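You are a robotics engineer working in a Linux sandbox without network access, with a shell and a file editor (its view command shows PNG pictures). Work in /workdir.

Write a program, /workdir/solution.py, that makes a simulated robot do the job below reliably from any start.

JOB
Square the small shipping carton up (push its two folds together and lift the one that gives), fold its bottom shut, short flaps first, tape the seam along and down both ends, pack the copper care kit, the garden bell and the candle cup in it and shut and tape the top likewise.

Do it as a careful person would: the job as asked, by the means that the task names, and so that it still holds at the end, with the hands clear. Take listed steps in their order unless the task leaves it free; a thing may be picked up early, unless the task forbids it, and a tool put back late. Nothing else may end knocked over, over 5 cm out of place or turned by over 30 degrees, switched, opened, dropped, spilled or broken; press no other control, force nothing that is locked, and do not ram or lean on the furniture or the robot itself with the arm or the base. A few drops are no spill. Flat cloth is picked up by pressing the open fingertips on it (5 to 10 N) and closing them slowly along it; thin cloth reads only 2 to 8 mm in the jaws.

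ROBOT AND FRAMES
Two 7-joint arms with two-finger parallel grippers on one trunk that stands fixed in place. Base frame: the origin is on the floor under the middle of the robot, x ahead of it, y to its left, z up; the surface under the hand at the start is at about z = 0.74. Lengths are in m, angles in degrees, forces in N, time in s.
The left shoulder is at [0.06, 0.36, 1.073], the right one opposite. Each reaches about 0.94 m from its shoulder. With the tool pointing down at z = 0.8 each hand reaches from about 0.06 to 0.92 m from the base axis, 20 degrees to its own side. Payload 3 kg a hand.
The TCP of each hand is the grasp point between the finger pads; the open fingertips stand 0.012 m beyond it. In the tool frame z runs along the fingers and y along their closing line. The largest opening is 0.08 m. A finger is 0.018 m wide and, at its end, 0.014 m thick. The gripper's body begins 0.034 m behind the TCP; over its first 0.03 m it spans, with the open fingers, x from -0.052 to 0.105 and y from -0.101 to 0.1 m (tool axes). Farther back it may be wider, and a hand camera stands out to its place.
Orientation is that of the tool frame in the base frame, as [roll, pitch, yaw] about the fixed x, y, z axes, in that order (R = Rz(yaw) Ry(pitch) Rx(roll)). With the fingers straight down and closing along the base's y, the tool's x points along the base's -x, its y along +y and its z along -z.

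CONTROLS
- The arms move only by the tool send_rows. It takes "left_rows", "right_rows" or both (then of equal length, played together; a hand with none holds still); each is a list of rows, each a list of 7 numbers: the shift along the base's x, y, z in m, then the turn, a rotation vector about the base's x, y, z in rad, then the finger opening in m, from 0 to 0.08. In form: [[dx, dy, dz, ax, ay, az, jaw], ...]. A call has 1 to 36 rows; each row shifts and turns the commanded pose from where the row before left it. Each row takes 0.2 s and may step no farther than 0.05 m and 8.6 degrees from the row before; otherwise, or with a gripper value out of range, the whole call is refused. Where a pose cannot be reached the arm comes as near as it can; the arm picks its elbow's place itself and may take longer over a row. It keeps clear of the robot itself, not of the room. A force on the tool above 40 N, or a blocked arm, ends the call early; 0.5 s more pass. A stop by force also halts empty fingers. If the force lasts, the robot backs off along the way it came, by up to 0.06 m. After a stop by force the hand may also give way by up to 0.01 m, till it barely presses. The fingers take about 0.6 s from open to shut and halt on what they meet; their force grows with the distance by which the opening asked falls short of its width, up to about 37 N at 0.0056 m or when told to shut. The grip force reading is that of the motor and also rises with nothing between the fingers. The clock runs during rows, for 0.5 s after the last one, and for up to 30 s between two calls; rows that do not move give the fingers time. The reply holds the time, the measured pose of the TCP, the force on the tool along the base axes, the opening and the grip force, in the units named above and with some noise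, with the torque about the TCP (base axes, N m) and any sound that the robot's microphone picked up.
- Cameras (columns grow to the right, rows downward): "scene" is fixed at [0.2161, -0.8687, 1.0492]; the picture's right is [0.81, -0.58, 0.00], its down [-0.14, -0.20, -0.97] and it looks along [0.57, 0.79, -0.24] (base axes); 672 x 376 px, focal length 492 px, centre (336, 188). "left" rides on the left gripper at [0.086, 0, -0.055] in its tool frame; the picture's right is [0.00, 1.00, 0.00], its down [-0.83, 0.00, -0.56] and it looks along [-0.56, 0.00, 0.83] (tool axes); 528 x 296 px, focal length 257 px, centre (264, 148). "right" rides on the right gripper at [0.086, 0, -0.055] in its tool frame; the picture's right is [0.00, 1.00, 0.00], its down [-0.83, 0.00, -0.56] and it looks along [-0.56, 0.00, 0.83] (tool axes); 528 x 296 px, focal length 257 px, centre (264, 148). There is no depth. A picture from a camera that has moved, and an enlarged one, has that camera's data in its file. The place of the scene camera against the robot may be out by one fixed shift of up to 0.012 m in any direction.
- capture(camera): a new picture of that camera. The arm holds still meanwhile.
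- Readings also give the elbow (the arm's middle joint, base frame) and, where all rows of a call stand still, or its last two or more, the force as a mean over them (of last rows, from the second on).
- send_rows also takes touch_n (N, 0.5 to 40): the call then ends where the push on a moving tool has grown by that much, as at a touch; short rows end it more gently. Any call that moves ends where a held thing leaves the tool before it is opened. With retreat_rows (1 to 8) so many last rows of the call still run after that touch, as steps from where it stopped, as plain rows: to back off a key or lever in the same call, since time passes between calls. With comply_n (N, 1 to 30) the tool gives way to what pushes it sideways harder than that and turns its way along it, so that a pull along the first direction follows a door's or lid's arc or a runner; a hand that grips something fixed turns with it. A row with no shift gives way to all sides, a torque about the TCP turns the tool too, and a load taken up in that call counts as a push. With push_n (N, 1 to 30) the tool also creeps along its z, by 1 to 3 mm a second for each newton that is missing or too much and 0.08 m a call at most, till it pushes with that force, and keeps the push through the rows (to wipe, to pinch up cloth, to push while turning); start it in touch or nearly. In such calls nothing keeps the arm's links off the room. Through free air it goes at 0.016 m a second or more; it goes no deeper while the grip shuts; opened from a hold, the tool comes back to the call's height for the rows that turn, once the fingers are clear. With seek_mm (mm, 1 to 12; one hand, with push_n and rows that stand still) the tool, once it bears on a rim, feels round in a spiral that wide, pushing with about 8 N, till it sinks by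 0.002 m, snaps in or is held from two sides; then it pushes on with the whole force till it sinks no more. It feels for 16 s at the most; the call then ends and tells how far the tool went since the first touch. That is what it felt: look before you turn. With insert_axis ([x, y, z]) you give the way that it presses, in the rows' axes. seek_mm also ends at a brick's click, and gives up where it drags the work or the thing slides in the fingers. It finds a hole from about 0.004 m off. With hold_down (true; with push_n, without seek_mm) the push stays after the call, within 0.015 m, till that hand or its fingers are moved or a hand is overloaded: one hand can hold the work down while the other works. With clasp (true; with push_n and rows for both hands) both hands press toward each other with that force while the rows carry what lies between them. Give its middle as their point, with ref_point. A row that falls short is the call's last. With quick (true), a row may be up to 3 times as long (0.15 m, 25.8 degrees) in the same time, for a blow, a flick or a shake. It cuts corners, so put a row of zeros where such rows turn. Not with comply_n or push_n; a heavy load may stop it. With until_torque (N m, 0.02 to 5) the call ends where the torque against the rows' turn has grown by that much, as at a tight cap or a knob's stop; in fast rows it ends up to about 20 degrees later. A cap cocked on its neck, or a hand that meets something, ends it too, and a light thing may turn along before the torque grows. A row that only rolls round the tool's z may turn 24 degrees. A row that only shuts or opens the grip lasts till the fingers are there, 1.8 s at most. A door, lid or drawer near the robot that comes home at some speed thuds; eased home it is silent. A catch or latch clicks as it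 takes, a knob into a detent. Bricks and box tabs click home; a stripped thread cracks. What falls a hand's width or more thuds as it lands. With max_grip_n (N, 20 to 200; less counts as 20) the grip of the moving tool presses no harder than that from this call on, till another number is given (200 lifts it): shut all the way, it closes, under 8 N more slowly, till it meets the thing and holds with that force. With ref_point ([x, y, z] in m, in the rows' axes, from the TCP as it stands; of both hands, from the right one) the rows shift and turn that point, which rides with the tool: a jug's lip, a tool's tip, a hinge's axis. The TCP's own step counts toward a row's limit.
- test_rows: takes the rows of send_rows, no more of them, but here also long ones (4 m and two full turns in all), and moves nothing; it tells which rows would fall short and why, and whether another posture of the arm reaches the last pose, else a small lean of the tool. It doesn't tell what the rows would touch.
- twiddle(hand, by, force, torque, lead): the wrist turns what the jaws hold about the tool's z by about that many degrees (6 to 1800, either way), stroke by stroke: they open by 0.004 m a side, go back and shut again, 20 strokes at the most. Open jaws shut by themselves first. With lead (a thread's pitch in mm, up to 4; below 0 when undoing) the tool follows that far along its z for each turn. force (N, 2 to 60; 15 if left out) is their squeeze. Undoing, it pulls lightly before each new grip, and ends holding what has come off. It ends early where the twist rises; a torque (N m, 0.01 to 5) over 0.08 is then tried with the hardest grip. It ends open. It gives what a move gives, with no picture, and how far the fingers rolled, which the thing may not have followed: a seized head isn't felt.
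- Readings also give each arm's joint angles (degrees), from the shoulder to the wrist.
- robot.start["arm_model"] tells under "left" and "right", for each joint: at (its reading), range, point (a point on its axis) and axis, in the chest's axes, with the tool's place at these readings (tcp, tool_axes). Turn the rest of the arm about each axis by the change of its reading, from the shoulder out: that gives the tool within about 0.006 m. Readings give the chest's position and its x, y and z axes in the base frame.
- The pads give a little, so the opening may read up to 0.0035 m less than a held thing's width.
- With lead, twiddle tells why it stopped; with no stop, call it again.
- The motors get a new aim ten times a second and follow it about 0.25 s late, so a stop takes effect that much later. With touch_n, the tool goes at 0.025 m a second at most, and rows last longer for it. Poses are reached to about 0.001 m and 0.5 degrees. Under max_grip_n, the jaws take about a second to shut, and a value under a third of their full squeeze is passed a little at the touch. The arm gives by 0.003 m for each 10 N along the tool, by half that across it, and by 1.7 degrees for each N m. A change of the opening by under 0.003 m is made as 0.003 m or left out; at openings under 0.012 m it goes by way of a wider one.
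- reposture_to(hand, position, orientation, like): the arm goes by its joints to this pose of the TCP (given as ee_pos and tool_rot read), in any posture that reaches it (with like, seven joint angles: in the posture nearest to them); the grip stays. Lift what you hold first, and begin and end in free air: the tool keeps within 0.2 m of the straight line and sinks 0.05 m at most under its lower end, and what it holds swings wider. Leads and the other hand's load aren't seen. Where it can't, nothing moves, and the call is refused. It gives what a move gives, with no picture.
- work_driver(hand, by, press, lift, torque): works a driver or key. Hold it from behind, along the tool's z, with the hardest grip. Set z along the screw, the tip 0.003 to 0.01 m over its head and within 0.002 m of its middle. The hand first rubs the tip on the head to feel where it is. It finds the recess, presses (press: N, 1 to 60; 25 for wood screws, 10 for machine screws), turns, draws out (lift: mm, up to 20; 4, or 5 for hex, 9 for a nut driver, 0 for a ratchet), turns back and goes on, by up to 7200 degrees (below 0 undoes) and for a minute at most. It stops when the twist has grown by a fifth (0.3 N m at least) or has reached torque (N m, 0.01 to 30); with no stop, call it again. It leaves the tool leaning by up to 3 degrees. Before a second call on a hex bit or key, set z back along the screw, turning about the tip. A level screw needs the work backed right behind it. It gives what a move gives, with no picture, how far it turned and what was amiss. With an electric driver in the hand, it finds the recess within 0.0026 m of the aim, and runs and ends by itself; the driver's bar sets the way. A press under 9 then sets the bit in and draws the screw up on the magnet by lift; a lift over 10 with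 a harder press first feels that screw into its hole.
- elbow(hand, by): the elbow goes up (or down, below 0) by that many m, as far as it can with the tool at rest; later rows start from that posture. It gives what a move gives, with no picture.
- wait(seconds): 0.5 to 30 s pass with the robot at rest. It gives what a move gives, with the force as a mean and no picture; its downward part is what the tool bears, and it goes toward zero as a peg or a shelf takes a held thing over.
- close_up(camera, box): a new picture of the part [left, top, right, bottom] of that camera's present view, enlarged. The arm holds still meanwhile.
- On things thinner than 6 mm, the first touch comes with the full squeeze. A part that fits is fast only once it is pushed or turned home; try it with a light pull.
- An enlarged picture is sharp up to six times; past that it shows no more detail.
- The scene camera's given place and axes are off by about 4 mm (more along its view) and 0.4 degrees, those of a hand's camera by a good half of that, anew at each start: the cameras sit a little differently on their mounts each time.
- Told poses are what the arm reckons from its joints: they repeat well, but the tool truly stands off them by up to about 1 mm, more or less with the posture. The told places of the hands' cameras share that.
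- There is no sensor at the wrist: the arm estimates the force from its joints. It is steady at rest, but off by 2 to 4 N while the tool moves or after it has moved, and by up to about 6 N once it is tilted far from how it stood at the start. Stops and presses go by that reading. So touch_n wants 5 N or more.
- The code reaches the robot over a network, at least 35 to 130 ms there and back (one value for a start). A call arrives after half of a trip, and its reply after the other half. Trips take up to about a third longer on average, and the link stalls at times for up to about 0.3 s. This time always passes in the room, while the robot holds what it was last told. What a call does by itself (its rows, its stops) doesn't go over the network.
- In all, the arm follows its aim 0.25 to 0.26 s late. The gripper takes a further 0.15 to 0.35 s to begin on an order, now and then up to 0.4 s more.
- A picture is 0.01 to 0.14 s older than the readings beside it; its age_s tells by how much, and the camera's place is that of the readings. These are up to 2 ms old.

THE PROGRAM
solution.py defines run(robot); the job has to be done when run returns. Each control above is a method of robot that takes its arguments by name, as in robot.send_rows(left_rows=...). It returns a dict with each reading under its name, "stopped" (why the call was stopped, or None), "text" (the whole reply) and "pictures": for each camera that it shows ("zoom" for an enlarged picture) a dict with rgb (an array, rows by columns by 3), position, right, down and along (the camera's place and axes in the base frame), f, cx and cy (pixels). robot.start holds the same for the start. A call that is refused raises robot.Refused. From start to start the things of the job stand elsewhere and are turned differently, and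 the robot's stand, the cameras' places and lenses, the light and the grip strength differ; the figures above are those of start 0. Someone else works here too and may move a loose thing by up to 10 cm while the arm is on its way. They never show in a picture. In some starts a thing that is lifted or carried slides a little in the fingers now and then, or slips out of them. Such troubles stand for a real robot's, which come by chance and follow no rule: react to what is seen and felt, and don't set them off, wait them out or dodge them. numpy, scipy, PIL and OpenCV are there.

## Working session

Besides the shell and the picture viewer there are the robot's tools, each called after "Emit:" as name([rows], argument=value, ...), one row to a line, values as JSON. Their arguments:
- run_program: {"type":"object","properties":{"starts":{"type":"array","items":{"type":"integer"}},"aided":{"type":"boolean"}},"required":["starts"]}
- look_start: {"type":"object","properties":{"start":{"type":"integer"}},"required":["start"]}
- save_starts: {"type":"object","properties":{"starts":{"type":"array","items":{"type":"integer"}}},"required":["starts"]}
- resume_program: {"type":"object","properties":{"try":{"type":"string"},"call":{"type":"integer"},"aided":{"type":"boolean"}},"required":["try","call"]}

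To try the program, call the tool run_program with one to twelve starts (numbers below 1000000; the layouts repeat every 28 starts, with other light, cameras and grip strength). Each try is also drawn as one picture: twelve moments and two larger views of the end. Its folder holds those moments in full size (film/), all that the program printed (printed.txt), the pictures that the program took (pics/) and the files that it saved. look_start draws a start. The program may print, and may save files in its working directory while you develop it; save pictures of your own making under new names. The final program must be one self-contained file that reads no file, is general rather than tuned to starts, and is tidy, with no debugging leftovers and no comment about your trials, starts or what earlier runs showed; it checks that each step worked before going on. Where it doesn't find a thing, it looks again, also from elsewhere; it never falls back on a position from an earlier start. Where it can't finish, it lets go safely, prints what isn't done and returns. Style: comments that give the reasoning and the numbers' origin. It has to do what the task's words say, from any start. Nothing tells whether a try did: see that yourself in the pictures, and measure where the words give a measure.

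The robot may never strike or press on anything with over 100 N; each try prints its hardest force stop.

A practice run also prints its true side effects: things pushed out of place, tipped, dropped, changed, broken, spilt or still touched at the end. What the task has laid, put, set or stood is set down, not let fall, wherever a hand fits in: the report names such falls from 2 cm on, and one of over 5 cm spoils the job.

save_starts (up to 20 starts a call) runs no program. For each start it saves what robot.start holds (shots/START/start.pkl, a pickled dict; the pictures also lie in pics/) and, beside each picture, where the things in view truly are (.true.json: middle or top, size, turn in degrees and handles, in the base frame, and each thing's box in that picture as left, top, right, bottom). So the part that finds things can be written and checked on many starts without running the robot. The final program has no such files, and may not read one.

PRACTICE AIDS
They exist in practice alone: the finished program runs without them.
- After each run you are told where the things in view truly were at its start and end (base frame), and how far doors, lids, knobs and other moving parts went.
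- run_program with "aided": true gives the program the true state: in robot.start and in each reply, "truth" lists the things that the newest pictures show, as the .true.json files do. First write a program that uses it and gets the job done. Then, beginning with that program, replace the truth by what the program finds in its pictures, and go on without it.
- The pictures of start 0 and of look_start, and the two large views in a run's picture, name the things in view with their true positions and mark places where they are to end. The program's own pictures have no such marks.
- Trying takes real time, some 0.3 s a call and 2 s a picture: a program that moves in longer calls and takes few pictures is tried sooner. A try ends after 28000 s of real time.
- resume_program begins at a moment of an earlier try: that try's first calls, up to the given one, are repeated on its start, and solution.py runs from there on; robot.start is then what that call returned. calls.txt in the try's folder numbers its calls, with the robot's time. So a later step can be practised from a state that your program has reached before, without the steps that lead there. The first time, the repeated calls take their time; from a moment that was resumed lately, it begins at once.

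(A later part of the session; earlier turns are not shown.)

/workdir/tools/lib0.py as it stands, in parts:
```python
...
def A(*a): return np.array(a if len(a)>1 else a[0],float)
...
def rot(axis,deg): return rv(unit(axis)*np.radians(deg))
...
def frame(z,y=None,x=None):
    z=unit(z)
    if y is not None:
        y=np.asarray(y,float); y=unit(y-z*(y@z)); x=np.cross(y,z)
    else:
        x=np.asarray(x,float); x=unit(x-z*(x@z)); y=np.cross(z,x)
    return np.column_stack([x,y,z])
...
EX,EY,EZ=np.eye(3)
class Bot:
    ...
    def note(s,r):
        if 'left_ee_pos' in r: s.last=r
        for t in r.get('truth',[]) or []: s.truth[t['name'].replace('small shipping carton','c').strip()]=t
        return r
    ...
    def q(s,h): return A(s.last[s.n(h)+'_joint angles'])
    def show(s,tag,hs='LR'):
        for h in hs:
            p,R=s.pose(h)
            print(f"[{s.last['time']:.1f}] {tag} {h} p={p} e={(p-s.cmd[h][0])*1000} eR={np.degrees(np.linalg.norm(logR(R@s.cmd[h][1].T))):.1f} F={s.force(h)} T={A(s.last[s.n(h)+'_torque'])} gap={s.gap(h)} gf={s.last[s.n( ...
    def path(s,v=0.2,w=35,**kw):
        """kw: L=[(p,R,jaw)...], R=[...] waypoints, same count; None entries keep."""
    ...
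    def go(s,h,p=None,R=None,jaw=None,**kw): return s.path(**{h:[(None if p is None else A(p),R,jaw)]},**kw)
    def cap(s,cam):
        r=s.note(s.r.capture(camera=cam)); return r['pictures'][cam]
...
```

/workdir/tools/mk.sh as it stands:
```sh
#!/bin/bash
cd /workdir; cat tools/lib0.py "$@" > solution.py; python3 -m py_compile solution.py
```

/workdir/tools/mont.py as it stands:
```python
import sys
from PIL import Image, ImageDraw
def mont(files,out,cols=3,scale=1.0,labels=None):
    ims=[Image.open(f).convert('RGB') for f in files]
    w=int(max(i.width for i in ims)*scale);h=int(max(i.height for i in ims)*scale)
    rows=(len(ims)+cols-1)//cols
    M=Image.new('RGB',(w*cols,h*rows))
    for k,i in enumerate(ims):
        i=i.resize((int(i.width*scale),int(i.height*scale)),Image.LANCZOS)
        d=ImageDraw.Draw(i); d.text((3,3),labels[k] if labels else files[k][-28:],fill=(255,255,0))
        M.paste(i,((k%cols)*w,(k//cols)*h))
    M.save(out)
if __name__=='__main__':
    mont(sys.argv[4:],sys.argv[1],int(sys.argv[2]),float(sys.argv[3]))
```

Emit:
run_program(starts=[0], aided=true)

```text
start 0: the program ran to its end; ended at 22 s after 21 calls; force stops 0; side effects: ship gun is still touched; picture: runs/007_start0/film.png
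truly, at the start (base frame, m): small shipping carton middle [0.715, -0.266, 0.742], turned -80.0 degrees; copper care kit middle [0.596, -0.058, 0.756], turned -92.0 degrees; small shipping carton inside top [0.667, -0.275, 0.818], turned -80.0 degrees; garden bell middle [0.69, 0.044, 0.765], turned 49.0 degrees; candle cup middle [0.774, -0.06, 0.759], turned 167.0 degrees; small shipping carton front bottom flap middle [0.623, -0.283, 0.742], turned to 0.0 degrees (shut 90.0, open 0.0); small shipping carton back bottom flap middle [0.65, -0.431, 0.751], turned to 0.0 degrees (shut 90.0, open 0.0); small shipping carton left bottom flap middle [0.621, -0.248, 0.748], turned to 0.0 degrees (shut 90.0, open 0.0); small shipping carton right bottom flap middle [0.66, -0.464, 0.744], turned to -0.0 degrees (shut 90.0, open 0.0); small shipping carton left wall middle [0.709, -0.232, 0.748], turned to 2.0 degrees (shut 90.0, open 0.0); small shipping carton back wall middle [0.742, -0.414, 0.751], turned to 178.0 degrees (shut 90.0, open 0.0); small shipping carton right wall middle [0.748, -0.449, 0.744], turned to 2.0 degrees (shut 90.0, open 0.0); small shipping carton left top flap middle [0.798, -0.216, 0.748], turned to 0.0 degrees (shut 90.0, open 0.0); small shipping carton front top flap middle [0.808, -0.25, 0.742], turned to 0.0 degrees (shut 90.0, open 0.0); small shipping carton back top flap middle [0.834, -0.397, 0.751], turned to 0.0 degrees (shut 90.0, open 0.0); small shipping carton right top flap middle [0.837, -0.432, 0.744], turned to -0.0 degrees (shut 90.0, open 0.0)
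truly, at the end (base frame, m): small shipping carton middle [0.715, -0.266, 0.742], turned -80.0 degrees; copper care kit middle [0.596, -0.058, 0.756], turned -92.0 degrees; small shipping carton inside top [0.667, -0.275, 0.818], turned -80.0 degrees; garden bell middle [0.69, 0.044, 0.765], turned 49.0 degrees; candle cup middle [0.774, -0.06, 0.759], turned 167.0 degrees; red tape gun middle [0.463, -0.041, 0.86], turned 90.0 degrees; small shipping carton left bottom flap middle [0.621, -0.248, 0.748], turned to 0.0 degrees (shut 90.0, open 0.0); small shipping carton front bottom flap middle [0.623, -0.283, 0.742], turned to 0.0 degrees (shut 90.0, open 0.0); small shipping carton left wall middle [0.709, -0.232, 0.748], turned to 2.0 degrees (shut 90.0, open 0.0); small shipping carton left top flap middle [0.798, -0.216, 0.748], turned to 0.0 degrees (shut 90.0, open 0.0); small shipping carton back bottom flap middle [0.65, -0.431, 0.751], turned to 0.0 degrees (shut 90.0, open 0.0); small shipping carton right bottom flap middle [0.66, -0.464, 0.744], turned to -0.0 degrees (shut 90.0, open 0.0); small shipping carton back wall middle [0.742, -0.414, 0.751], turned to 178.0 degrees (shut 90.0, open 0.0); small shipping carton right wall middle [0.748, -0.449, 0.744], turned to 2.0 degrees (shut 90.0, open 0.0)
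truly, parts that move: small shipping carton front bottom flap turns from 90 (shut) to 0 (open) degrees: 0 at the start, 0 to 0 on the way, 0 at the end; small shipping carton back bottom flap turns from 90 (shut) to 0 (open) degrees: 0 at the start, 0 to 0 on the way, 0 at the end; small shipping carton left bottom flap turns from 90 (shut) to 0 (open) degrees: 0 at the start, 0 to 0 on the way, 0 at the end; small shipping carton right bottom flap turns from 90 (shut) to 0 (open) degrees: -0 at the start, -0 to -0 on the way, -0 at the end; small shipping carton left wall turns from 90 (shut) to 0 (open) degrees: 2 at the start, 2 to 2 on the way, 2 at the end; small shipping carton back wall turns from 90 (shut) to 0 (open) degrees: 178 at the start, 178 to 178 on the way, 178 at the end; small shipping carton right wall turns from 90 (shut) to 0 (open) degrees: 2 at the start, 2 to 2 on the way, 2 at the end; small shipping carton left top flap turns from 90 (shut) to 0 (open) degrees: 0 at the start, 0 to 0 on the way, 0 at the end
[5.5] grip R p=[ 0.7045 -0.6616  0.7696] e=[-0.5  0.4  0.6] eR=0.2 F=[ 2.6 -2.  -1.8] T=[0.29 0.11 0.07] gap=0.022 gf=37.7 q=[-20.4  52.6  -5.7  84.3   6.5  43.3 -29.7] stop=None
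[7.2] up R p=[ 0.7046 -0.661   0.8884] e=[-0.4  1.  -0.6] eR=0.9 F=[ 1.2 -1.7 -5.6] T=[ 0.24  0.54 -0.01] gap=0.022 gf=36.7 q=[-19.4  40.7  -6.9  86.1   4.8  54.1 -28.6] stop=None
[12.8] gun R p=[ 0.48   -0.12    0.8614] e=[0.  0.  1.4] eR=0.9 F=[ 1.7 -1.9 -4.7] T=[-0.22  0.07 -0.02] gap=0.022 gf=37.6 q=[  7.7  11.7  21.1 141.  -10.4  27.9 -52.4] stop=None
[15.2] look L p=[0.5353 0.0907 1.0169] e=[0.1328 0.7    0.7488] eR=0.1 F=[-1.  -0.3  0.5] T=[ 0.01 -0.02  0.05] gap=0.08 gf=0.1 q=[25.5 22.1 -1.4 94.8 13.9 94.8 21.4] stop=None
{'name': 'red tape gun', 'centre': [0.463, -0.041, 0.86], 'size': [0.307, 0.125, 0.058], 'yaw': 90.0, 'tilt': 0, 'foot_top_z': [0.829, 0.89], 'handles': [[0.48, -0.134, 0.861]]}
[17.0] look L p=[0.5354 0.0898 0.9568] e=[ 0.2328 -0.2     0.6488] eR=0.1 F=[-0.9  0.2  1.1] T=[0.   0.03 0.07] gap=0.08 gf=0.1 q=[25.6 25.8 -1.1 98.3 14.  87.8 20. ] stop=None
[18.4] look L p=[0.4726 0.09   0.9945] e=[-0.2971  0.      0.4776] eR=0.1 F=[ 1.1  0.8 -1.1] T=[-0.08  0.03 -0.04] gap=0.08 gf=0.0 q=[ 31.5  -0.5   0.5 129.9   4.8  57.2  29.1] stop=None
[20.1] look L p=[0.4155 0.1009 0.9502] e=[-0.6613 -0.0273  0.4511] eR=0.2 F=[2.7 0.9 0.3] T=[-0.2   0.24 -0.03] gap=0.08 gf=0.1 q=[ 15.7 -12.1  17.1 159.5 -43.9   9.8  71.2] stop=None
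[22.1] look L p=[0.427  0.1577 0.9426] e=[-0.1688 -0.1312  0.517 ] eR=0.3 F=[ 0.4 -0.6  1.3] T=[ 0.07  0.04 -0.03] gap=0.08 gf=0.0 q=[ 44.1  -4.8 -36.3 158.1 -83.7 -17.   49.6] stop=None
```

```bash
cd /workdir; python3 tools/mont.py v/a.png 3 1.2 $(ls runs/007_start0/pics/*.png | tail -n +4)
```

```text
(no output)
```

View /workdir/v/a.png

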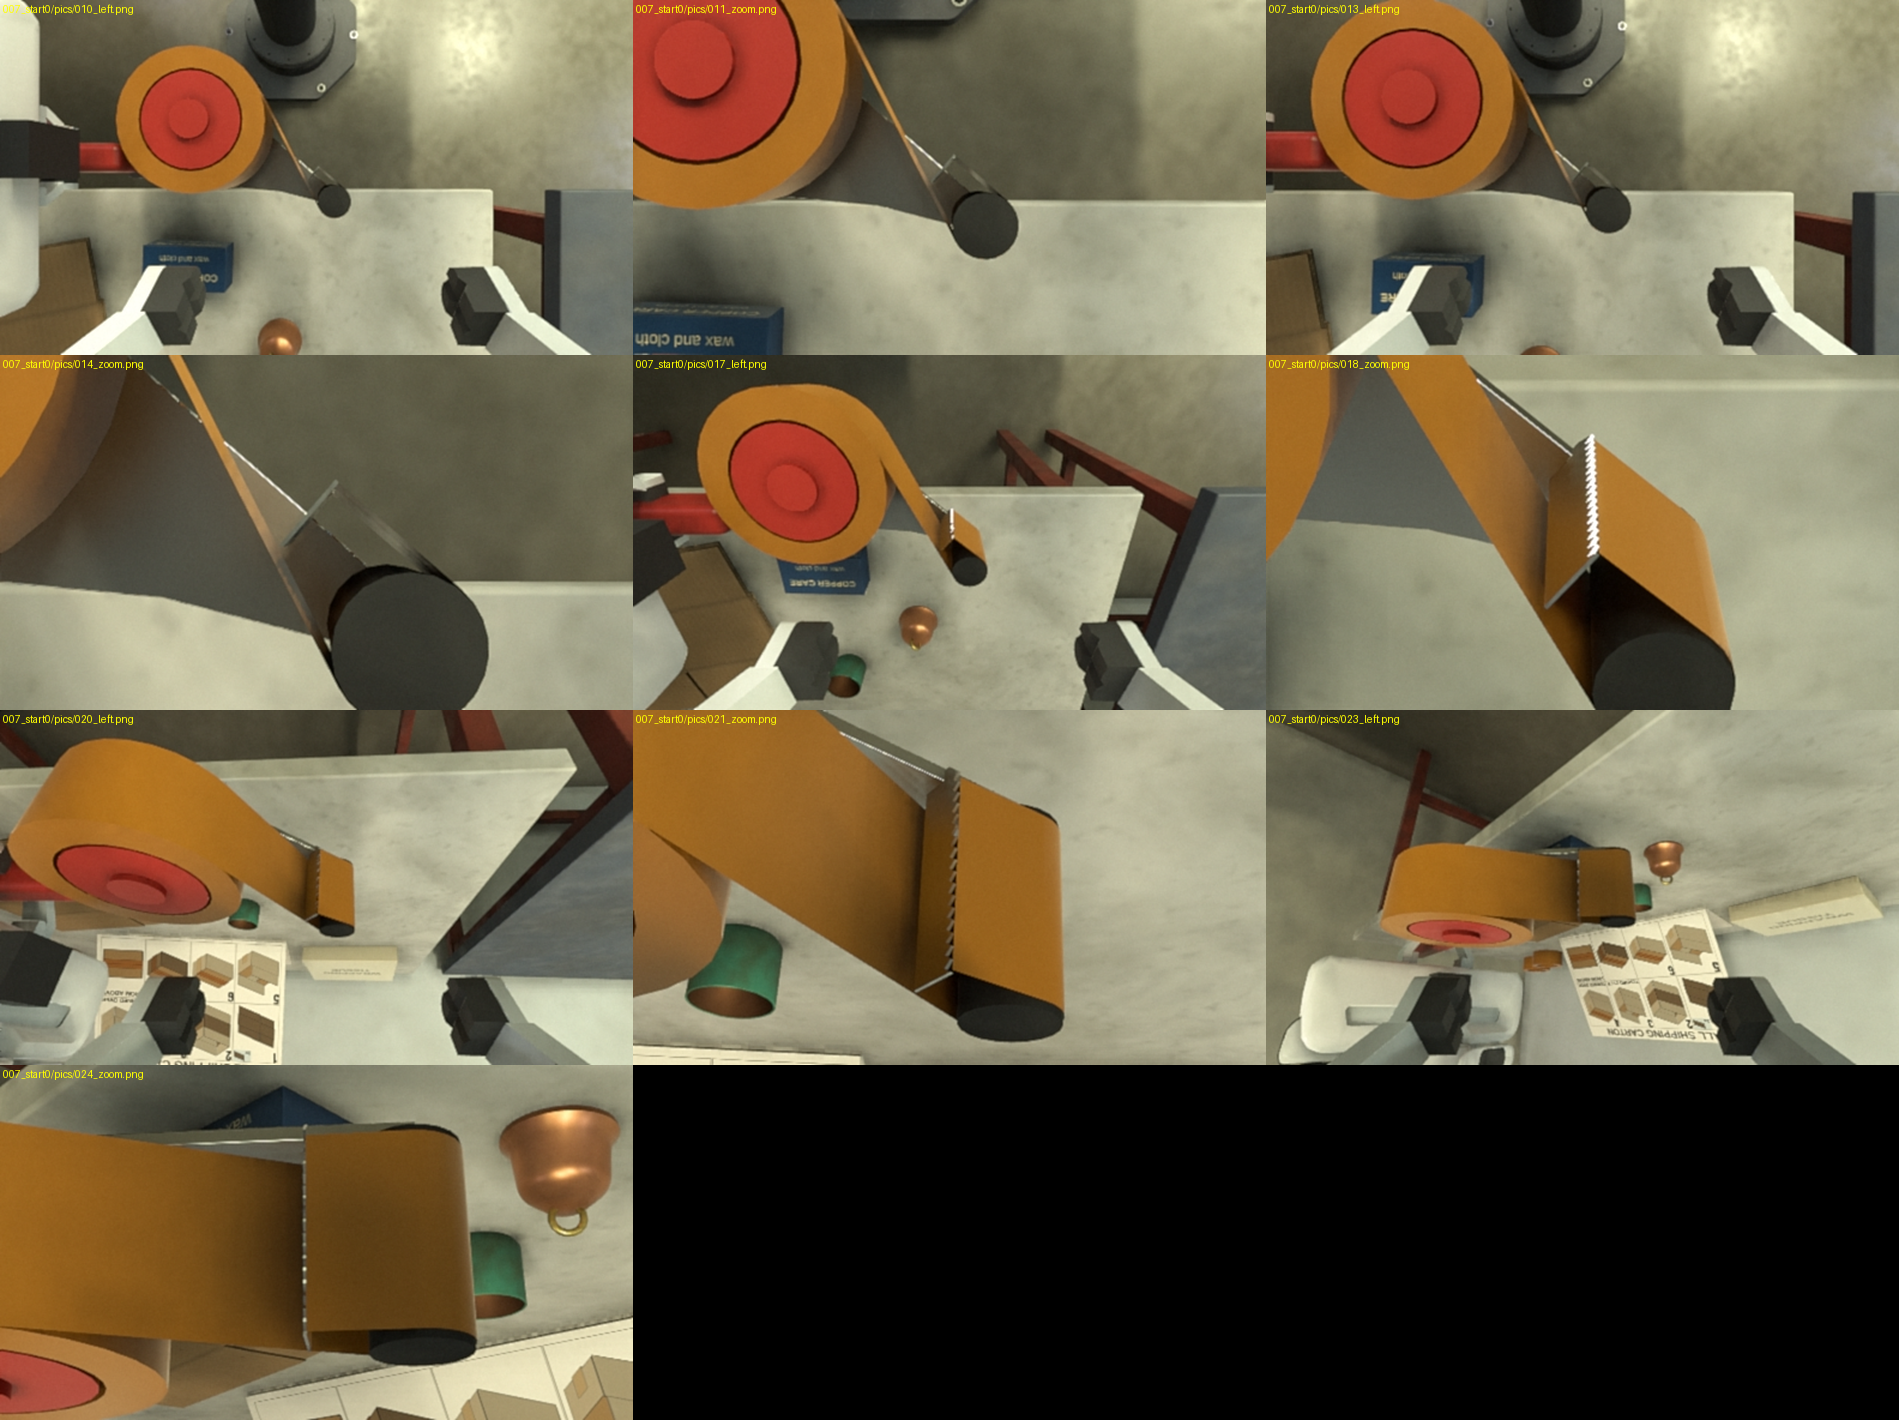

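```bash
cd /workdir; cat > tools/pv.py <<'E'
import json,numpy as np
from PIL import Image
np.set_printoptions(precision=4,suppress=True,linewidth=160)
def load(f):
    p=json.load(open(f.replace('.png','.json'))); p['rgb']=np.array(Image.open(f).convert('RGB')); return p
def ray(p,u,v):
    d=np.array(p['along'])+np.array(p['right'])*(u-p['cx'])/p['f']+np.array(p['down'])*(v-p['cy'])/p['f']; return d/np.linalg.norm(d)
def onz(p,u,v,z):
    d=ray(p,u,v);o=np.array(p['position']);return o+d*(z-o[2])/d[2]
def proj(pic,P):
    d=np.asarray(P,float)-np.array(pic['position']); z=d@np.array(pic['along'])
    return np.stack([pic['cx']+pic['f']*(d@np.array(pic['right']))/z,pic['cy']+pic['f']*(d@np.array(pic['down']))/z],-1)
def tri(obs):
    M=np.zeros((3,3));b=np.zeros(3)
    for p,u,v in obs:
        d=ray(p,u,v);Q=np.eye(3)-np.outer(d,d);M+=Q;b+=Q@np.array(p['position'])
    return np.linalg.solve(M,b)
E
python3 - <<'E'
import sys; sys.path.insert(0,'/workdir/tools')
from pv import *
import cv2
d='/workdir/runs/007_start0/pics/'
p=load(d+'010_left.png'); z=load(d+'011_zoom.png'); z2=load(d+'014_zoom.png'); p2=load(d+'013_left.png')
H=np.array([0.48,-0.134,0.861])
def g(P): q=P-H; return np.array([q[1],-q[0],q[2]])*1000
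zt=0.888
print('roller',g(onz(z,(985-633)/1.2,226/1.2,zt)), g(onz(z,(1018-633)/1.2,226/1.2,zt)))
print('roller2',g(onz(z2,410/1.2,(650-355)/1.2,zt)), g(onz(z2,488/1.2,(650-355)/1.2,zt)))
print('blade tip',g(onz(z2,335/1.2,(483-355)/1.2,zt)),'base',g(onz(z2,280/1.2,(545-355)/1.2,zt)))
print('roll',g(onz(p,190/1.2,118/1.2,0.887)),g(onz(p,190/1.2,45/1.2,0.887)))
p3=load(d+'017_left.png')
print('roller tri',g(tri([(z2,410/1.2,(650-355)/1.2),(p3,(970-633)/1.2,(571-355)/1.2)])))
print('hub tri',g(tri([(p,188/1.2,118/1.2),(p3,(792-633)/1.2,(488-355)/1.2)])))
E
```

```text
roller [236.7055 -32.3568  27.    ] [248.5489 -32.3308  27.    ]
roller2 [236.8418 -32.4703  27.    ] [248.5686 -32.45    27.    ]
blade tip [225.5237  -7.3767  27.    ] base [217.2679 -16.7126  27.    ]
roll [132.4657  27.7937  26.    ] [132.366   80.4467  26.    ]
roller tri [237.2734 -33.1108  21.064 ]
hub tri [130.9577  27.8597  25.3699]
```

```bash
cd /workdir; cat >> tools/lib0.py <<'E'
def cstate(b,tag='',cam='scene'):
    b.truth={}
    if cam: b.cap(cam)
    T=b.truth; c=T.get('c')
    s=f"  <{tag}> "
    if c: s+=f"c={c['centre']} yaw={c['yaw']} tilt={c['tilt']} "
    for k,t in sorted(T.items()):
        if 'now' in t: s+=''.join(w[0] for w in k.split()[1:])+f"={t['now']:.0f} "
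    print(s)
E
cat > ex/e4.py <<'E'
def run(robot):
    b=Bot(robot)
    c=A(b.truth['c']['centre']); c[2]=0.74; yaw=b.truth['c']['yaw']
    a=rot(EZ,yaw+90)@EX; l=np.cross(EZ,a)
    def P(x,y,z): return c+a*x+l*y+EZ*z
    RL=rot(a,-35)@frame(-EZ,x=l)      # leaning outward
    RR=rot(a,20)@frame(-EZ,x=-l)
    print(RL,RR)
    # contact edge of the fingertips: tool point (-0.009,0,0.012)
    tip=A(-0.009,0,0.012)
    def tcp(p,R): return p-R@tip
    b.path(L=[(tcp(P(0,0.125,0.12),RL),RL,0.05)],R=[(tcp(P(0,-0.275,0.12),RR),RR,0.05)]); b.show('pre')
    b.cap('left');b.cap('right')
    zl=0.018*np.sin(np.radians(35))
    b.path(L=[(tcp(P(0,0.117,zl+0.001),RL),RL)],R=[(tcp(P(0,-0.275,0.0075),RR),RR)],v=0.08); b.show('down')
    b.cap('left');b.cap('right')
    cstate(b,'down')
E
tools/mk.sh ex/e4.py
```

```text
(no output)
```

Emit:
run_program(starts=[4], aided=true)

```text
start 4: the program ran to its end; ended at 6 s after 7 calls; force stops 0; side effects: none; picture: runs/008_start4/film.png
truly, at the start (base frame, m): small shipping carton middle [0.74, -0.125, 0.742], turned -90.0 degrees; copper care kit middle [0.681, 0.082, 0.756], turned -103.0 degrees; small shipping carton inside top [0.69, -0.125, 0.818], turned -90.0 degrees; garden bell middle [0.877, 0.151, 0.765], turned -125.0 degrees; candle cup middle [0.784, 0.282, 0.759], turned -101.0 degrees; small shipping carton back bottom flap middle [0.646, -0.275, 0.751], turned to 0.0 degrees (shut 90.0, open 0.0); small shipping carton front bottom flap middle [0.646, -0.125, 0.742], turned to 0.0 degrees (shut 90.0, open 0.0); small shipping carton back wall middle [0.74, -0.275, 0.751], turned to 178.0 degrees (shut 90.0, open 0.0); small shipping carton left bottom flap middle [0.65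, -0.09, 0.748], turned to 0.0 degrees (shut 90.0, open 0.0); small shipping carton left wall middle [0.74, -0.09, 0.748], turned to 2.0 degrees (shut 90.0, open 0.0); small shipping carton back top flap middle [0.834, -0.275, 0.751], turned to 0.0 degrees (shut 90.0, open 0.0); small shipping carton front top flap middle [0.834, -0.125, 0.742], turned to 0.0 degrees (shut 90.0, open 0.0); small shipping carton left top flap middle [0.83, -0.09, 0.748], turned to 0.0 degrees (shut 90.0, open 0.0); red tape gun middle [0.774, -0.556, 0.769], turned 10.0 degrees
truly, at the end (base frame, m): small shipping carton middle [0.74, -0.125, 0.742], turned -90.0 degrees; copper care kit middle [0.681, 0.082, 0.756], turned -103.0 degrees; small shipping carton inside top [0.69, -0.125, 0.818], turned -90.0 degrees; garden bell middle [0.877, 0.151, 0.765], turned -125.0 degrees; candle cup middle [0.784, 0.282, 0.759], turned -101.0 degrees; small shipping carton left wall middle [0.74, -0.09, 0.748], turned to 2.0 degrees (shut 90.0, open 0.0); small shipping carton right wall middle [0.74, -0.31, 0.744], turned to 2.0 degrees (shut 90.0, open 0.0); small shipping carton left bottom flap middle [0.65, -0.09, 0.748], turned to 0.0 degrees (shut 90.0, open 0.0); small shipping carton left top flap middle [0.83, -0.09, 0.748], turned to 0.0 degrees (shut 90.0, open 0.0); small shipping carton right bottom flap middle [0.65, -0.31, 0.744], turned to -0.0 degrees (shut 90.0, open 0.0); small shipping carton right top flap middle [0.83, -0.31, 0.744], turned to -0.0 degrees (shut 90.0, open 0.0); small shipping carton back wall middle [0.74, -0.275, 0.751], turned to 178.0 degrees (shut 90.0, open 0.0); red tape gun middle [0.774, -0.556, 0.769], turned 10.0 degrees; small shipping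 carton front bottom flap middle [0.646, -0.125, 0.742], turned to 0.0 degrees (shut 90.0, open 0.0); small shipping carton front top flap middle [0.834, -0.125, 0.742], turned to 0.0 degrees (shut 90.0, open 0.0); small shipping carton back bottom flap middle [0.646, -0.275, 0.751], turned to 0.0 degrees (shut 90.0, open 0.0)
truly, parts that move: small shipping carton back bottom flap turns from 90 (shut) to 0 (open) degrees: 0 at the start, 0 to 0 on the way, 0 at the end; small shipping carton front bottom flap turns from 90 (shut) to 0 (open) degrees: 0 at the start, 0 to 0 on the way, 0 at the end; small shipping carton back wall turns from 90 (shut) to 0 (open) degrees: 178 at the start, 178 to 178 on the way, 178 at the end; small shipping carton left bottom flap turns from 90 (shut) to 0 (open) degrees: 0 at the start, 0 to 0 on the way, 0 at the end; small shipping carton left wall turns from 90 (shut) to 0 (open) degrees: 2 at the start, 2 to 2 on the way, 2 at the end; small shipping carton back top flap turns from 90 (shut) to 0 (open) degrees: 0 at the start, 0 to 0 on the way, 0 at the end; small shipping carton front top flap turns from 90 (shut) to 0 (open) degrees: 0 at the start, 0 to 0 on the way, 0 at the end; small shipping carton left top flap turns from 90 (shut) to 0 (open) degrees: 0 at the start, 0 to 0 on the way, 0 at the end
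[[ 0.      1.      0.    ]
 [ 0.8192  0.     -0.5736]
 [-0.5736  0.     -0.8192]] [[ 0.     -1.      0.    ]
 [-0.9397  0.      0.342 ]
 [-0.342   0.     -0.9397]]
[3.5] pre L p=[0.7395 0.0138 0.8646] e=[-0.5    -0.4553 -0.0676] eR=0.2 F=[-2.7  2.1 -0.3] T=[-0.3  -0.16  0.33] gap=0.0499 gf=0.1 q=[ -1.5  52.8  31.2  83.7  14.4  38.2 -84.3] stop=None
[3.5] pre R p=[ 0.7397 -0.413   0.8668] e=[-0.3    -0.4385 -1.3981] eR=0.3 F=[-0.2  1.5 -1.2] T=[-0.25 -0.18 -0.08] gap=0.0499 gf=0.0 q=[ -21.6   40.3   15.6   92.7   12.5   52.3 -107.5] stop=None
[6.0] down L p=[0.7396 0.007  0.7565] e=[-0.4     0.7447  0.508 ] eR=0.1 F=[-0.4  1.5  1.4] T=[-0.08  0.04  0.11] gap=0.0499 gf=0.0 q=[  1.4  65.9  29.9  76.8  12.8  32.7 -87.7] stop=None
[6.0] down R p=[ 0.7399 -0.413   0.755 ] e=[-0.1    -0.4385 -0.6981] eR=0.3 F=[0.  1.3 0.3] T=[-0.26 -0.16 -0.08] gap=0.0499 gf=0.1 q=[ -20.7   52.7   15.    89.3   11.5   43.7 -109.8] stop=None
  <down> c=[0.74, -0.125, 0.742] yaw=-90.0 tilt=0 btf=0 bw=178 fbf=0 ftf=0 lbf=0 ltf=0 lw=2 rbf=-0 rtf=-0 rw=2
```

```bash
cd /workdir; python3 tools/mont.py v/a.png 3 1.0 $(ls runs/008_start4/pics/*.png | tail -n +4)
```

```text
(no output)
```

View /workdir/v/a.png

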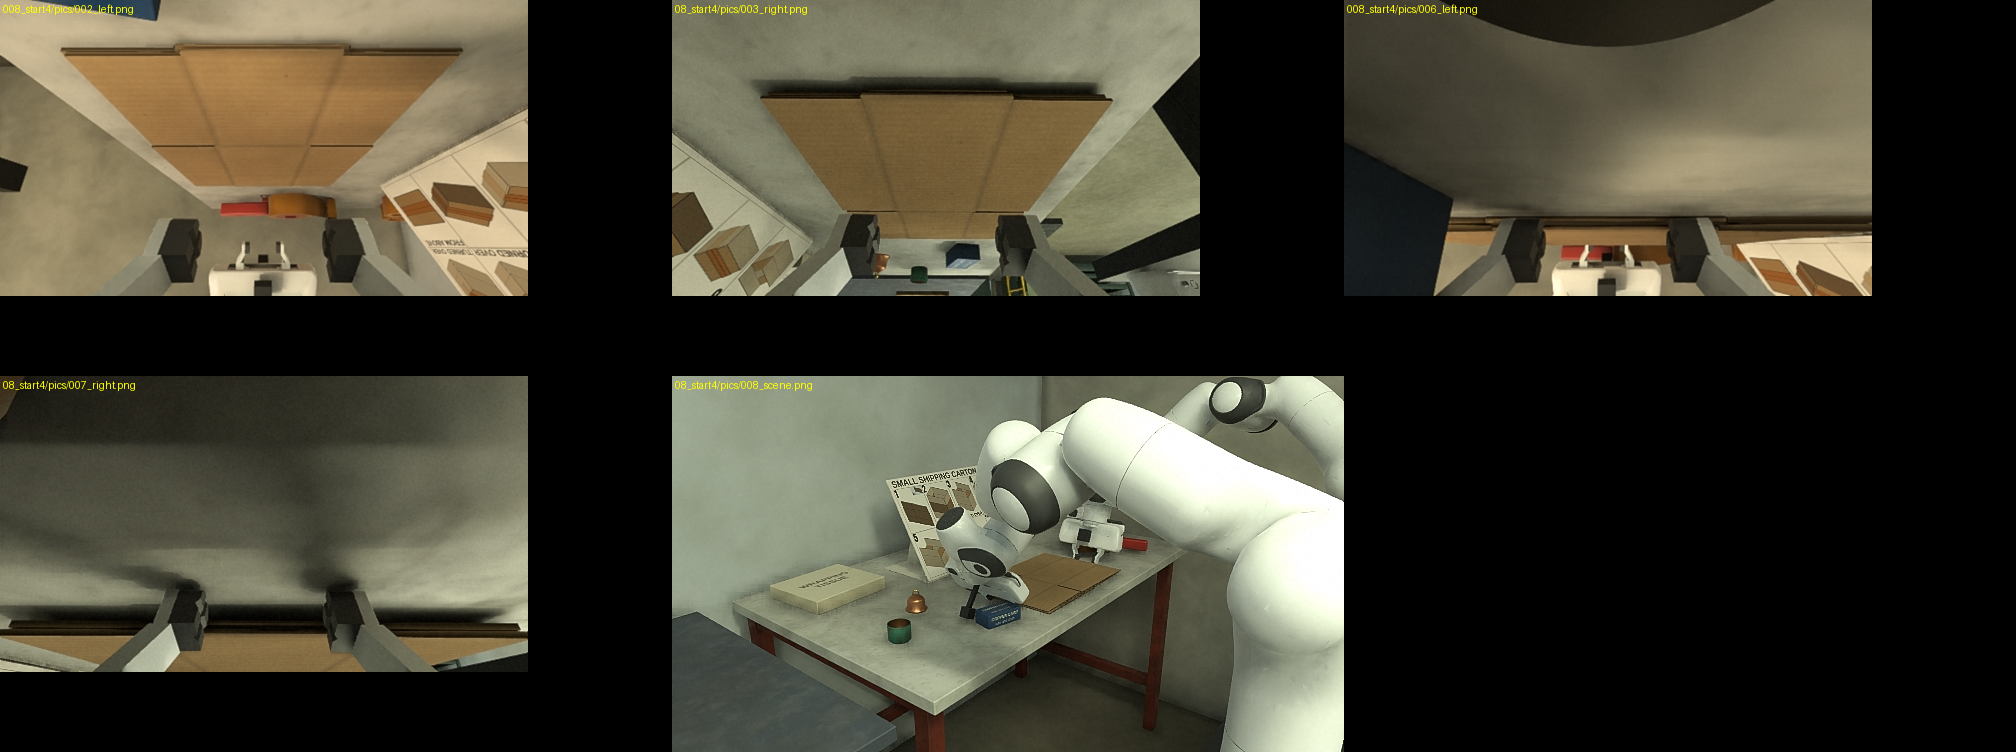

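```bash
cd /workdir; python3 tools/mont.py v/a.png 4 0.7 $(for i in 12 13 14 15 16 17 18 19 20 21 22 23 24 25 26 27; do echo shots/$i/pics/000_scene.png; done)
cat > ex/e4.py <<'E'
def run(robot):
    b=Bot(robot)
    c=A(b.truth['c']['centre']); c[2]=0.74; yaw=b.truth['c']['yaw']
    a=rot(EZ,yaw+90)@EX; l=np.cross(EZ,a)
    def P(x,y,z): return c+a*x+l*y+EZ*z
    RL=rot(a,-33)@frame(-EZ,x=l)      # leaning outward
    RR=rot(a,10)@frame(-EZ,x=-l)
    tip=A(-0.009,0,0.012)
    def tcp(p,R): return p-R@tip
    b.path(L=[(tcp(P(0,0.125,0.12),RL),RL,0.05)],R=[(tcp(P(0,-0.275,0.12),RR),RR,0.05)])
    zl=0.018*np.sin(np.radians(33))
    b.path(L=[(tcp(P(0,0.112,zl+0.0005),RL),RL)],R=[(tcp(P(0,-0.27,0.004),RR),RR)],v=0.08); b.show('down')
    r=b.go('R',tcp(P(0,-0.235,0.004),RR),touch_n=6,v=0.01); b.show('touch')
    cstate(b,'touch')
    p0=b.cmd['R'][0]
    for th in [5,10,20,40,60,80,90]:
        t=np.radians(th); t0=np.radians(2)
        b.go('R',p0+l*0.15*(np.cos(t0)-np.cos(t))+EZ*0.15*(np.sin(t)-np.sin(t0)),v=0.05); b.show(th)
        cstate(b,th)
    for th in [80,60,40]:
        t=np.radians(th); t0=np.radians(2)
        b.go('R',p0+l*0.15*(np.cos(t0)-np.cos(t))+EZ*0.15*(np.sin(t)-np.sin(t0)),v=0.05); b.show(th)
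        cstate(b,th)
    b.go('R',b.cmd['R'][0]-l*0.05)
    cstate(b,'free')
    b.note(robot.wait(seconds=10))
    cstate(b,'free')
E
tools/mk.sh ex/e4.py
```

```text
(no output)
```

Emit:
run_program(starts=[19], aided=true)

```text
start 19: the program ran to its end; ended at 38 s after 28 calls; force stops 0; side effects: none; picture: runs/009_start19/film.png
truly, at the start (base frame, m): small shipping carton middle [0.69, -0.075, 0.742], turned -90.0 degrees; copper care kit middle [0.69, 0.22, 0.756], turned -10.0 degrees; small shipping carton inside top [0.64, -0.075, 0.818], turned -90.0 degrees; garden bell middle [0.592, 0.172, 0.765], turned 28.0 degrees; candle cup middle [0.819, 0.252, 0.759], turned 115.0 degrees; small shipping carton back bottom flap middle [0.596, -0.225, 0.751], turned to 0.0 degrees (shut 90.0, open 0.0); small shipping carton back wall middle [0.69, -0.225, 0.751], turned to 178.0 degrees (shut 90.0, open 0.0); small shipping carton front bottom flap middle [0.596, -0.075, 0.742], turned to 0.0 degrees (shut 90.0, open 0.0); small shipping carton left bottom flap middle [0.6, -0.04, 0.748], turned to 0.0 degrees (shut 90.0, open 0.0); small shipping carton back top flap middle [0.784, -0.225, 0.751], turned to 0.0 degrees (shut 90.0, open 0.0); small shipping carton left wall middle [0.69, -0.04, 0.748], turned to 2.0 degrees (shut 90.0, open 0.0); small shipping carton front top flap middle [0.784, -0.075, 0.742], turned to 0.0 degrees (shut 90.0, open 0.0); small shipping carton left top flap middle [0.78, -0.04, 0.748], turned to 0.0 degrees (shut 90.0, open 0.0); red tape gun middle [0.724, -0.506, 0.769], turned 10.0 degrees; carton leaflet middle [1.029, -0.15, 0.873], turned -90.0 degrees
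truly, at the end (base frame, m): small shipping carton middle [0.691, -0.062, 0.742], turned -90.0 degrees; copper care kit middle [0.69, 0.22, 0.756], turned -10.0 degrees; small shipping carton inside top [0.641, -0.062, 0.818], turned -90.0 degrees; garden bell middle [0.592, 0.172, 0.765], turned 28.0 degrees; candle cup middle [0.819, 0.252, 0.759], turned 115.0 degrees; small shipping carton left wall middle [0.691, -0.027, 0.748], turned to 2.0 degrees (shut 90.0, open 0.0); small shipping carton left bottom flap middle [0.601, -0.027, 0.748], turned to 0.0 degrees (shut 90.0, open 0.0); small shipping carton left top flap middle [0.781, -0.028, 0.748], turned to 0.0 degrees (shut 90.0, open 0.0); small shipping carton right wall middle [0.69, -0.248, 0.744], turned to 2.0 degrees (shut 90.0, open 0.0); small shipping carton front bottom flap middle [0.597, -0.062, 0.742], turned to 0.0 degrees (shut 90.0, open 0.0); small shipping carton front top flap middle [0.785, -0.063, 0.742], turned to 0.0 degrees (shut 90.0, open 0.0); small shipping carton back wall middle [0.69, -0.212, 0.751], turned to 178.0 degrees (shut 90.0, open 0.0); small shipping carton right top flap middle [0.78, -0.248, 0.744], turned to -0.0 degrees (shut 90.0, open 0.0); small shipping carton right bottom flap middle [0.6, -0.247, 0.744], turned to -0.0 degrees (shut 90.0, open 0.0); red tape gun middle [0.724, -0.506, 0.769], turned 10.0 degrees; small shipping carton back top flap middle [0.784, -0.213, 0.751], turned to 0.0 degrees (shut 90.0, open 0.0)
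truly, parts that move: small shipping carton back bottom flap turns from 90 (shut) to 0 (open) degrees: 0 at the start, 0 to 0 on the way, 0 at the end; small shipping carton back wall turns from 90 (shut) to 0 (open) degrees: 178 at the start, 178 to 178 on the way, 178 at the end; small shipping carton front bottom flap turns from 90 (shut) to 0 (open) degrees: 0 at the start, 0 to 0 on the way, 0 at the end; small shipping carton left bottom flap turns from 90 (shut) to 0 (open) degrees: 0 at the start, 0 to 0 on the way, 0 at the end; small shipping carton back top flap turns from 90 (shut) to 0 (open) degrees: 0 at the start, 0 to 0 on the way, 0 at the end; small shipping carton left wall turns from 90 (shut) to 0 (open) degrees: 2 at the start, 2 to 2 on the way, 2 at the end; small shipping carton front top flap turns from 90 (shut) to 0 (open) degrees: 0 at the start, 0 to 0 on the way, 0 at the end; small shipping carton left top flap turns from 90 (shut) to 0 (open) degrees: 0 at the start, 0 to 0 on the way, 0 at the end
.5163 1.5342] eR=0.1 F=[-0.1 -0.9  0.1] T=[-0.05 -0.11  0.35] gap=0.0499 gf=0.1 q=[ -0.6  54.8  26.3  95.   24.5  27.  -97.7] stop=None
[19.5] 80 R p=[ 0.6903 -0.209   0.8966] e=[ 0.4    -0.4614 -0.8862] eR=0.0 F=[-1.2 -0.9  0.6] T=[ 0.28 -0.2   0.09] gap=0.0499 gf=0.0 q=[ -4.4  29.6  17.4 106.6   1.9  43.1 -80.6] stop=None
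  <80> c=[0.691, -0.062, 0.742] yaw=-90.0 tilt=0 bbf=0 btf=0 bw=178 fbf=0 ftf=0 lbf=0 ltf=0 lw=2 
[20.8] 90 L p=[0.691  0.0536 0.7569] e=[1.     2.5163 1.4342] eR=0.2 F=[-0.1 -0.8 -0.3] T=[-0.06 -0.12  0.37] gap=0.0499 gf=0.0 q=[ -0.6  54.8  26.3  95.   24.5  27.  -97.7] stop=None
[20.8] 90 R p=[ 0.6898 -0.1832  0.8989] e=[-0.1    -0.7086 -0.8651] eR=0.0 F=[ 2.1 -1.7 -0.1] T=[0.45 0.2  0.18] gap=0.0499 gf=0.1 q=[ -2.3  30.2  17.7 105.4   1.3  43.4 -78. ] stop=None
  <90> c=[0.691, -0.062, 0.742] yaw=-90.0 tilt=0 bbf=0 btf=0 bw=178 fbf=0 ftf=0 lbf=0 ltf=0 lw=2 
[22.0] 80 L p=[0.6911 0.0536 0.7569] e=[1.1    2.5163 1.4342] eR=0.2 F=[-0.2 -0.5 -0.3] T=[-0.05 -0.11  0.34] gap=0.0499 gf=0.1 q=[ -0.7  54.8  26.3  95.   24.5  27.  -97.7] stop=None
[22.0] 80 R p=[ 0.6897 -0.2089  0.8972] e=[-0.2    -0.3614 -0.2862] eR=0.1 F=[ 4.4  0.5 -0.6] T=[0.14 0.43 0.11] gap=0.0499 gf=0.0 q=[ -4.6  29.4  17.6 106.8   1.9  43.  -80.6] stop=None
  <80> c=[0.691, -0.062, 0.742] yaw=-90.0 tilt=0 bbf=0 btf=0 bw=178 fbf=0 ftf=0 lbf=0 ltf=0 lw=2 
[23.9] 60 L p=[0.691  0.0536 0.7569] e=[1.     2.5163 1.4342] eR=0.1 F=[-0.1 -0.9 -0.3] T=[-0.05 -0.11  0.32] gap=0.0499 gf=0.1 q=[ -0.7  54.8  26.3  95.   24.5  27.  -97.7] stop=None
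[23.9] 60 R p=[ 0.6893 -0.2581  0.8788] e=[-0.6    -0.6086 -0.8689] eR=0.1 F=[1.6 2.5 3. ] T=[-0.21  0.14 -0.07] gap=0.0499 gf=0.0 q=[ -8.4  30.   16.9 108.7   2.4  41.3 -85.5] stop=None
  <60> c=[0.691, -0.062, 0.742] yaw=-90.0 tilt=0 bbf=0 btf=0 bw=178 fbf=0 ftf=0 lbf=0 ltf=0 lw=2 
[25.7] 40 L p=[0.6909 0.0536 0.757 ] e=[0.9    2.5163 1.5342] eR=0.1 F=[-0.1 -1.   0. ] T=[ 0.03 -0.16  0.24] gap=0.0499 gf=0.1 q=[ -0.7  54.8  26.3  95.   24.4  27.  -97.7] stop=None
[25.7] 40 R p=[ 0.6904 -0.2985  0.8455] e=[ 0.5    -1.102  -0.6832] eR=0.0 F=[0.  1.6 1.3] T=[-0.07 -0.09 -0.08] gap=0.0499 gf=0.0 q=[-11.3  33.2  16.  109.1   2.2  38.4 -89.5] stop=None
  <40> c=[0.691, -0.062, 0.742] yaw=-90.0 tilt=0 bbf=0 btf=0 bw=178 fbf=0 ftf=0 lbf=0 ltf=0 lw=2 
  <free> c=[0.691, -0.062, 0.742] yaw=-90.0 tilt=0 bbf=0 btf=0 bw=178 fbf=0 ftf=0 lbf=0 ltf=0 lw=2 
  <free> c=[0.691, -0.062, 0.742] yaw=-90.0 tilt=0 bbf=0 btf=0 bw=178 fbf=0 ftf=0 lbf=0 ltf=0 lw=2
```

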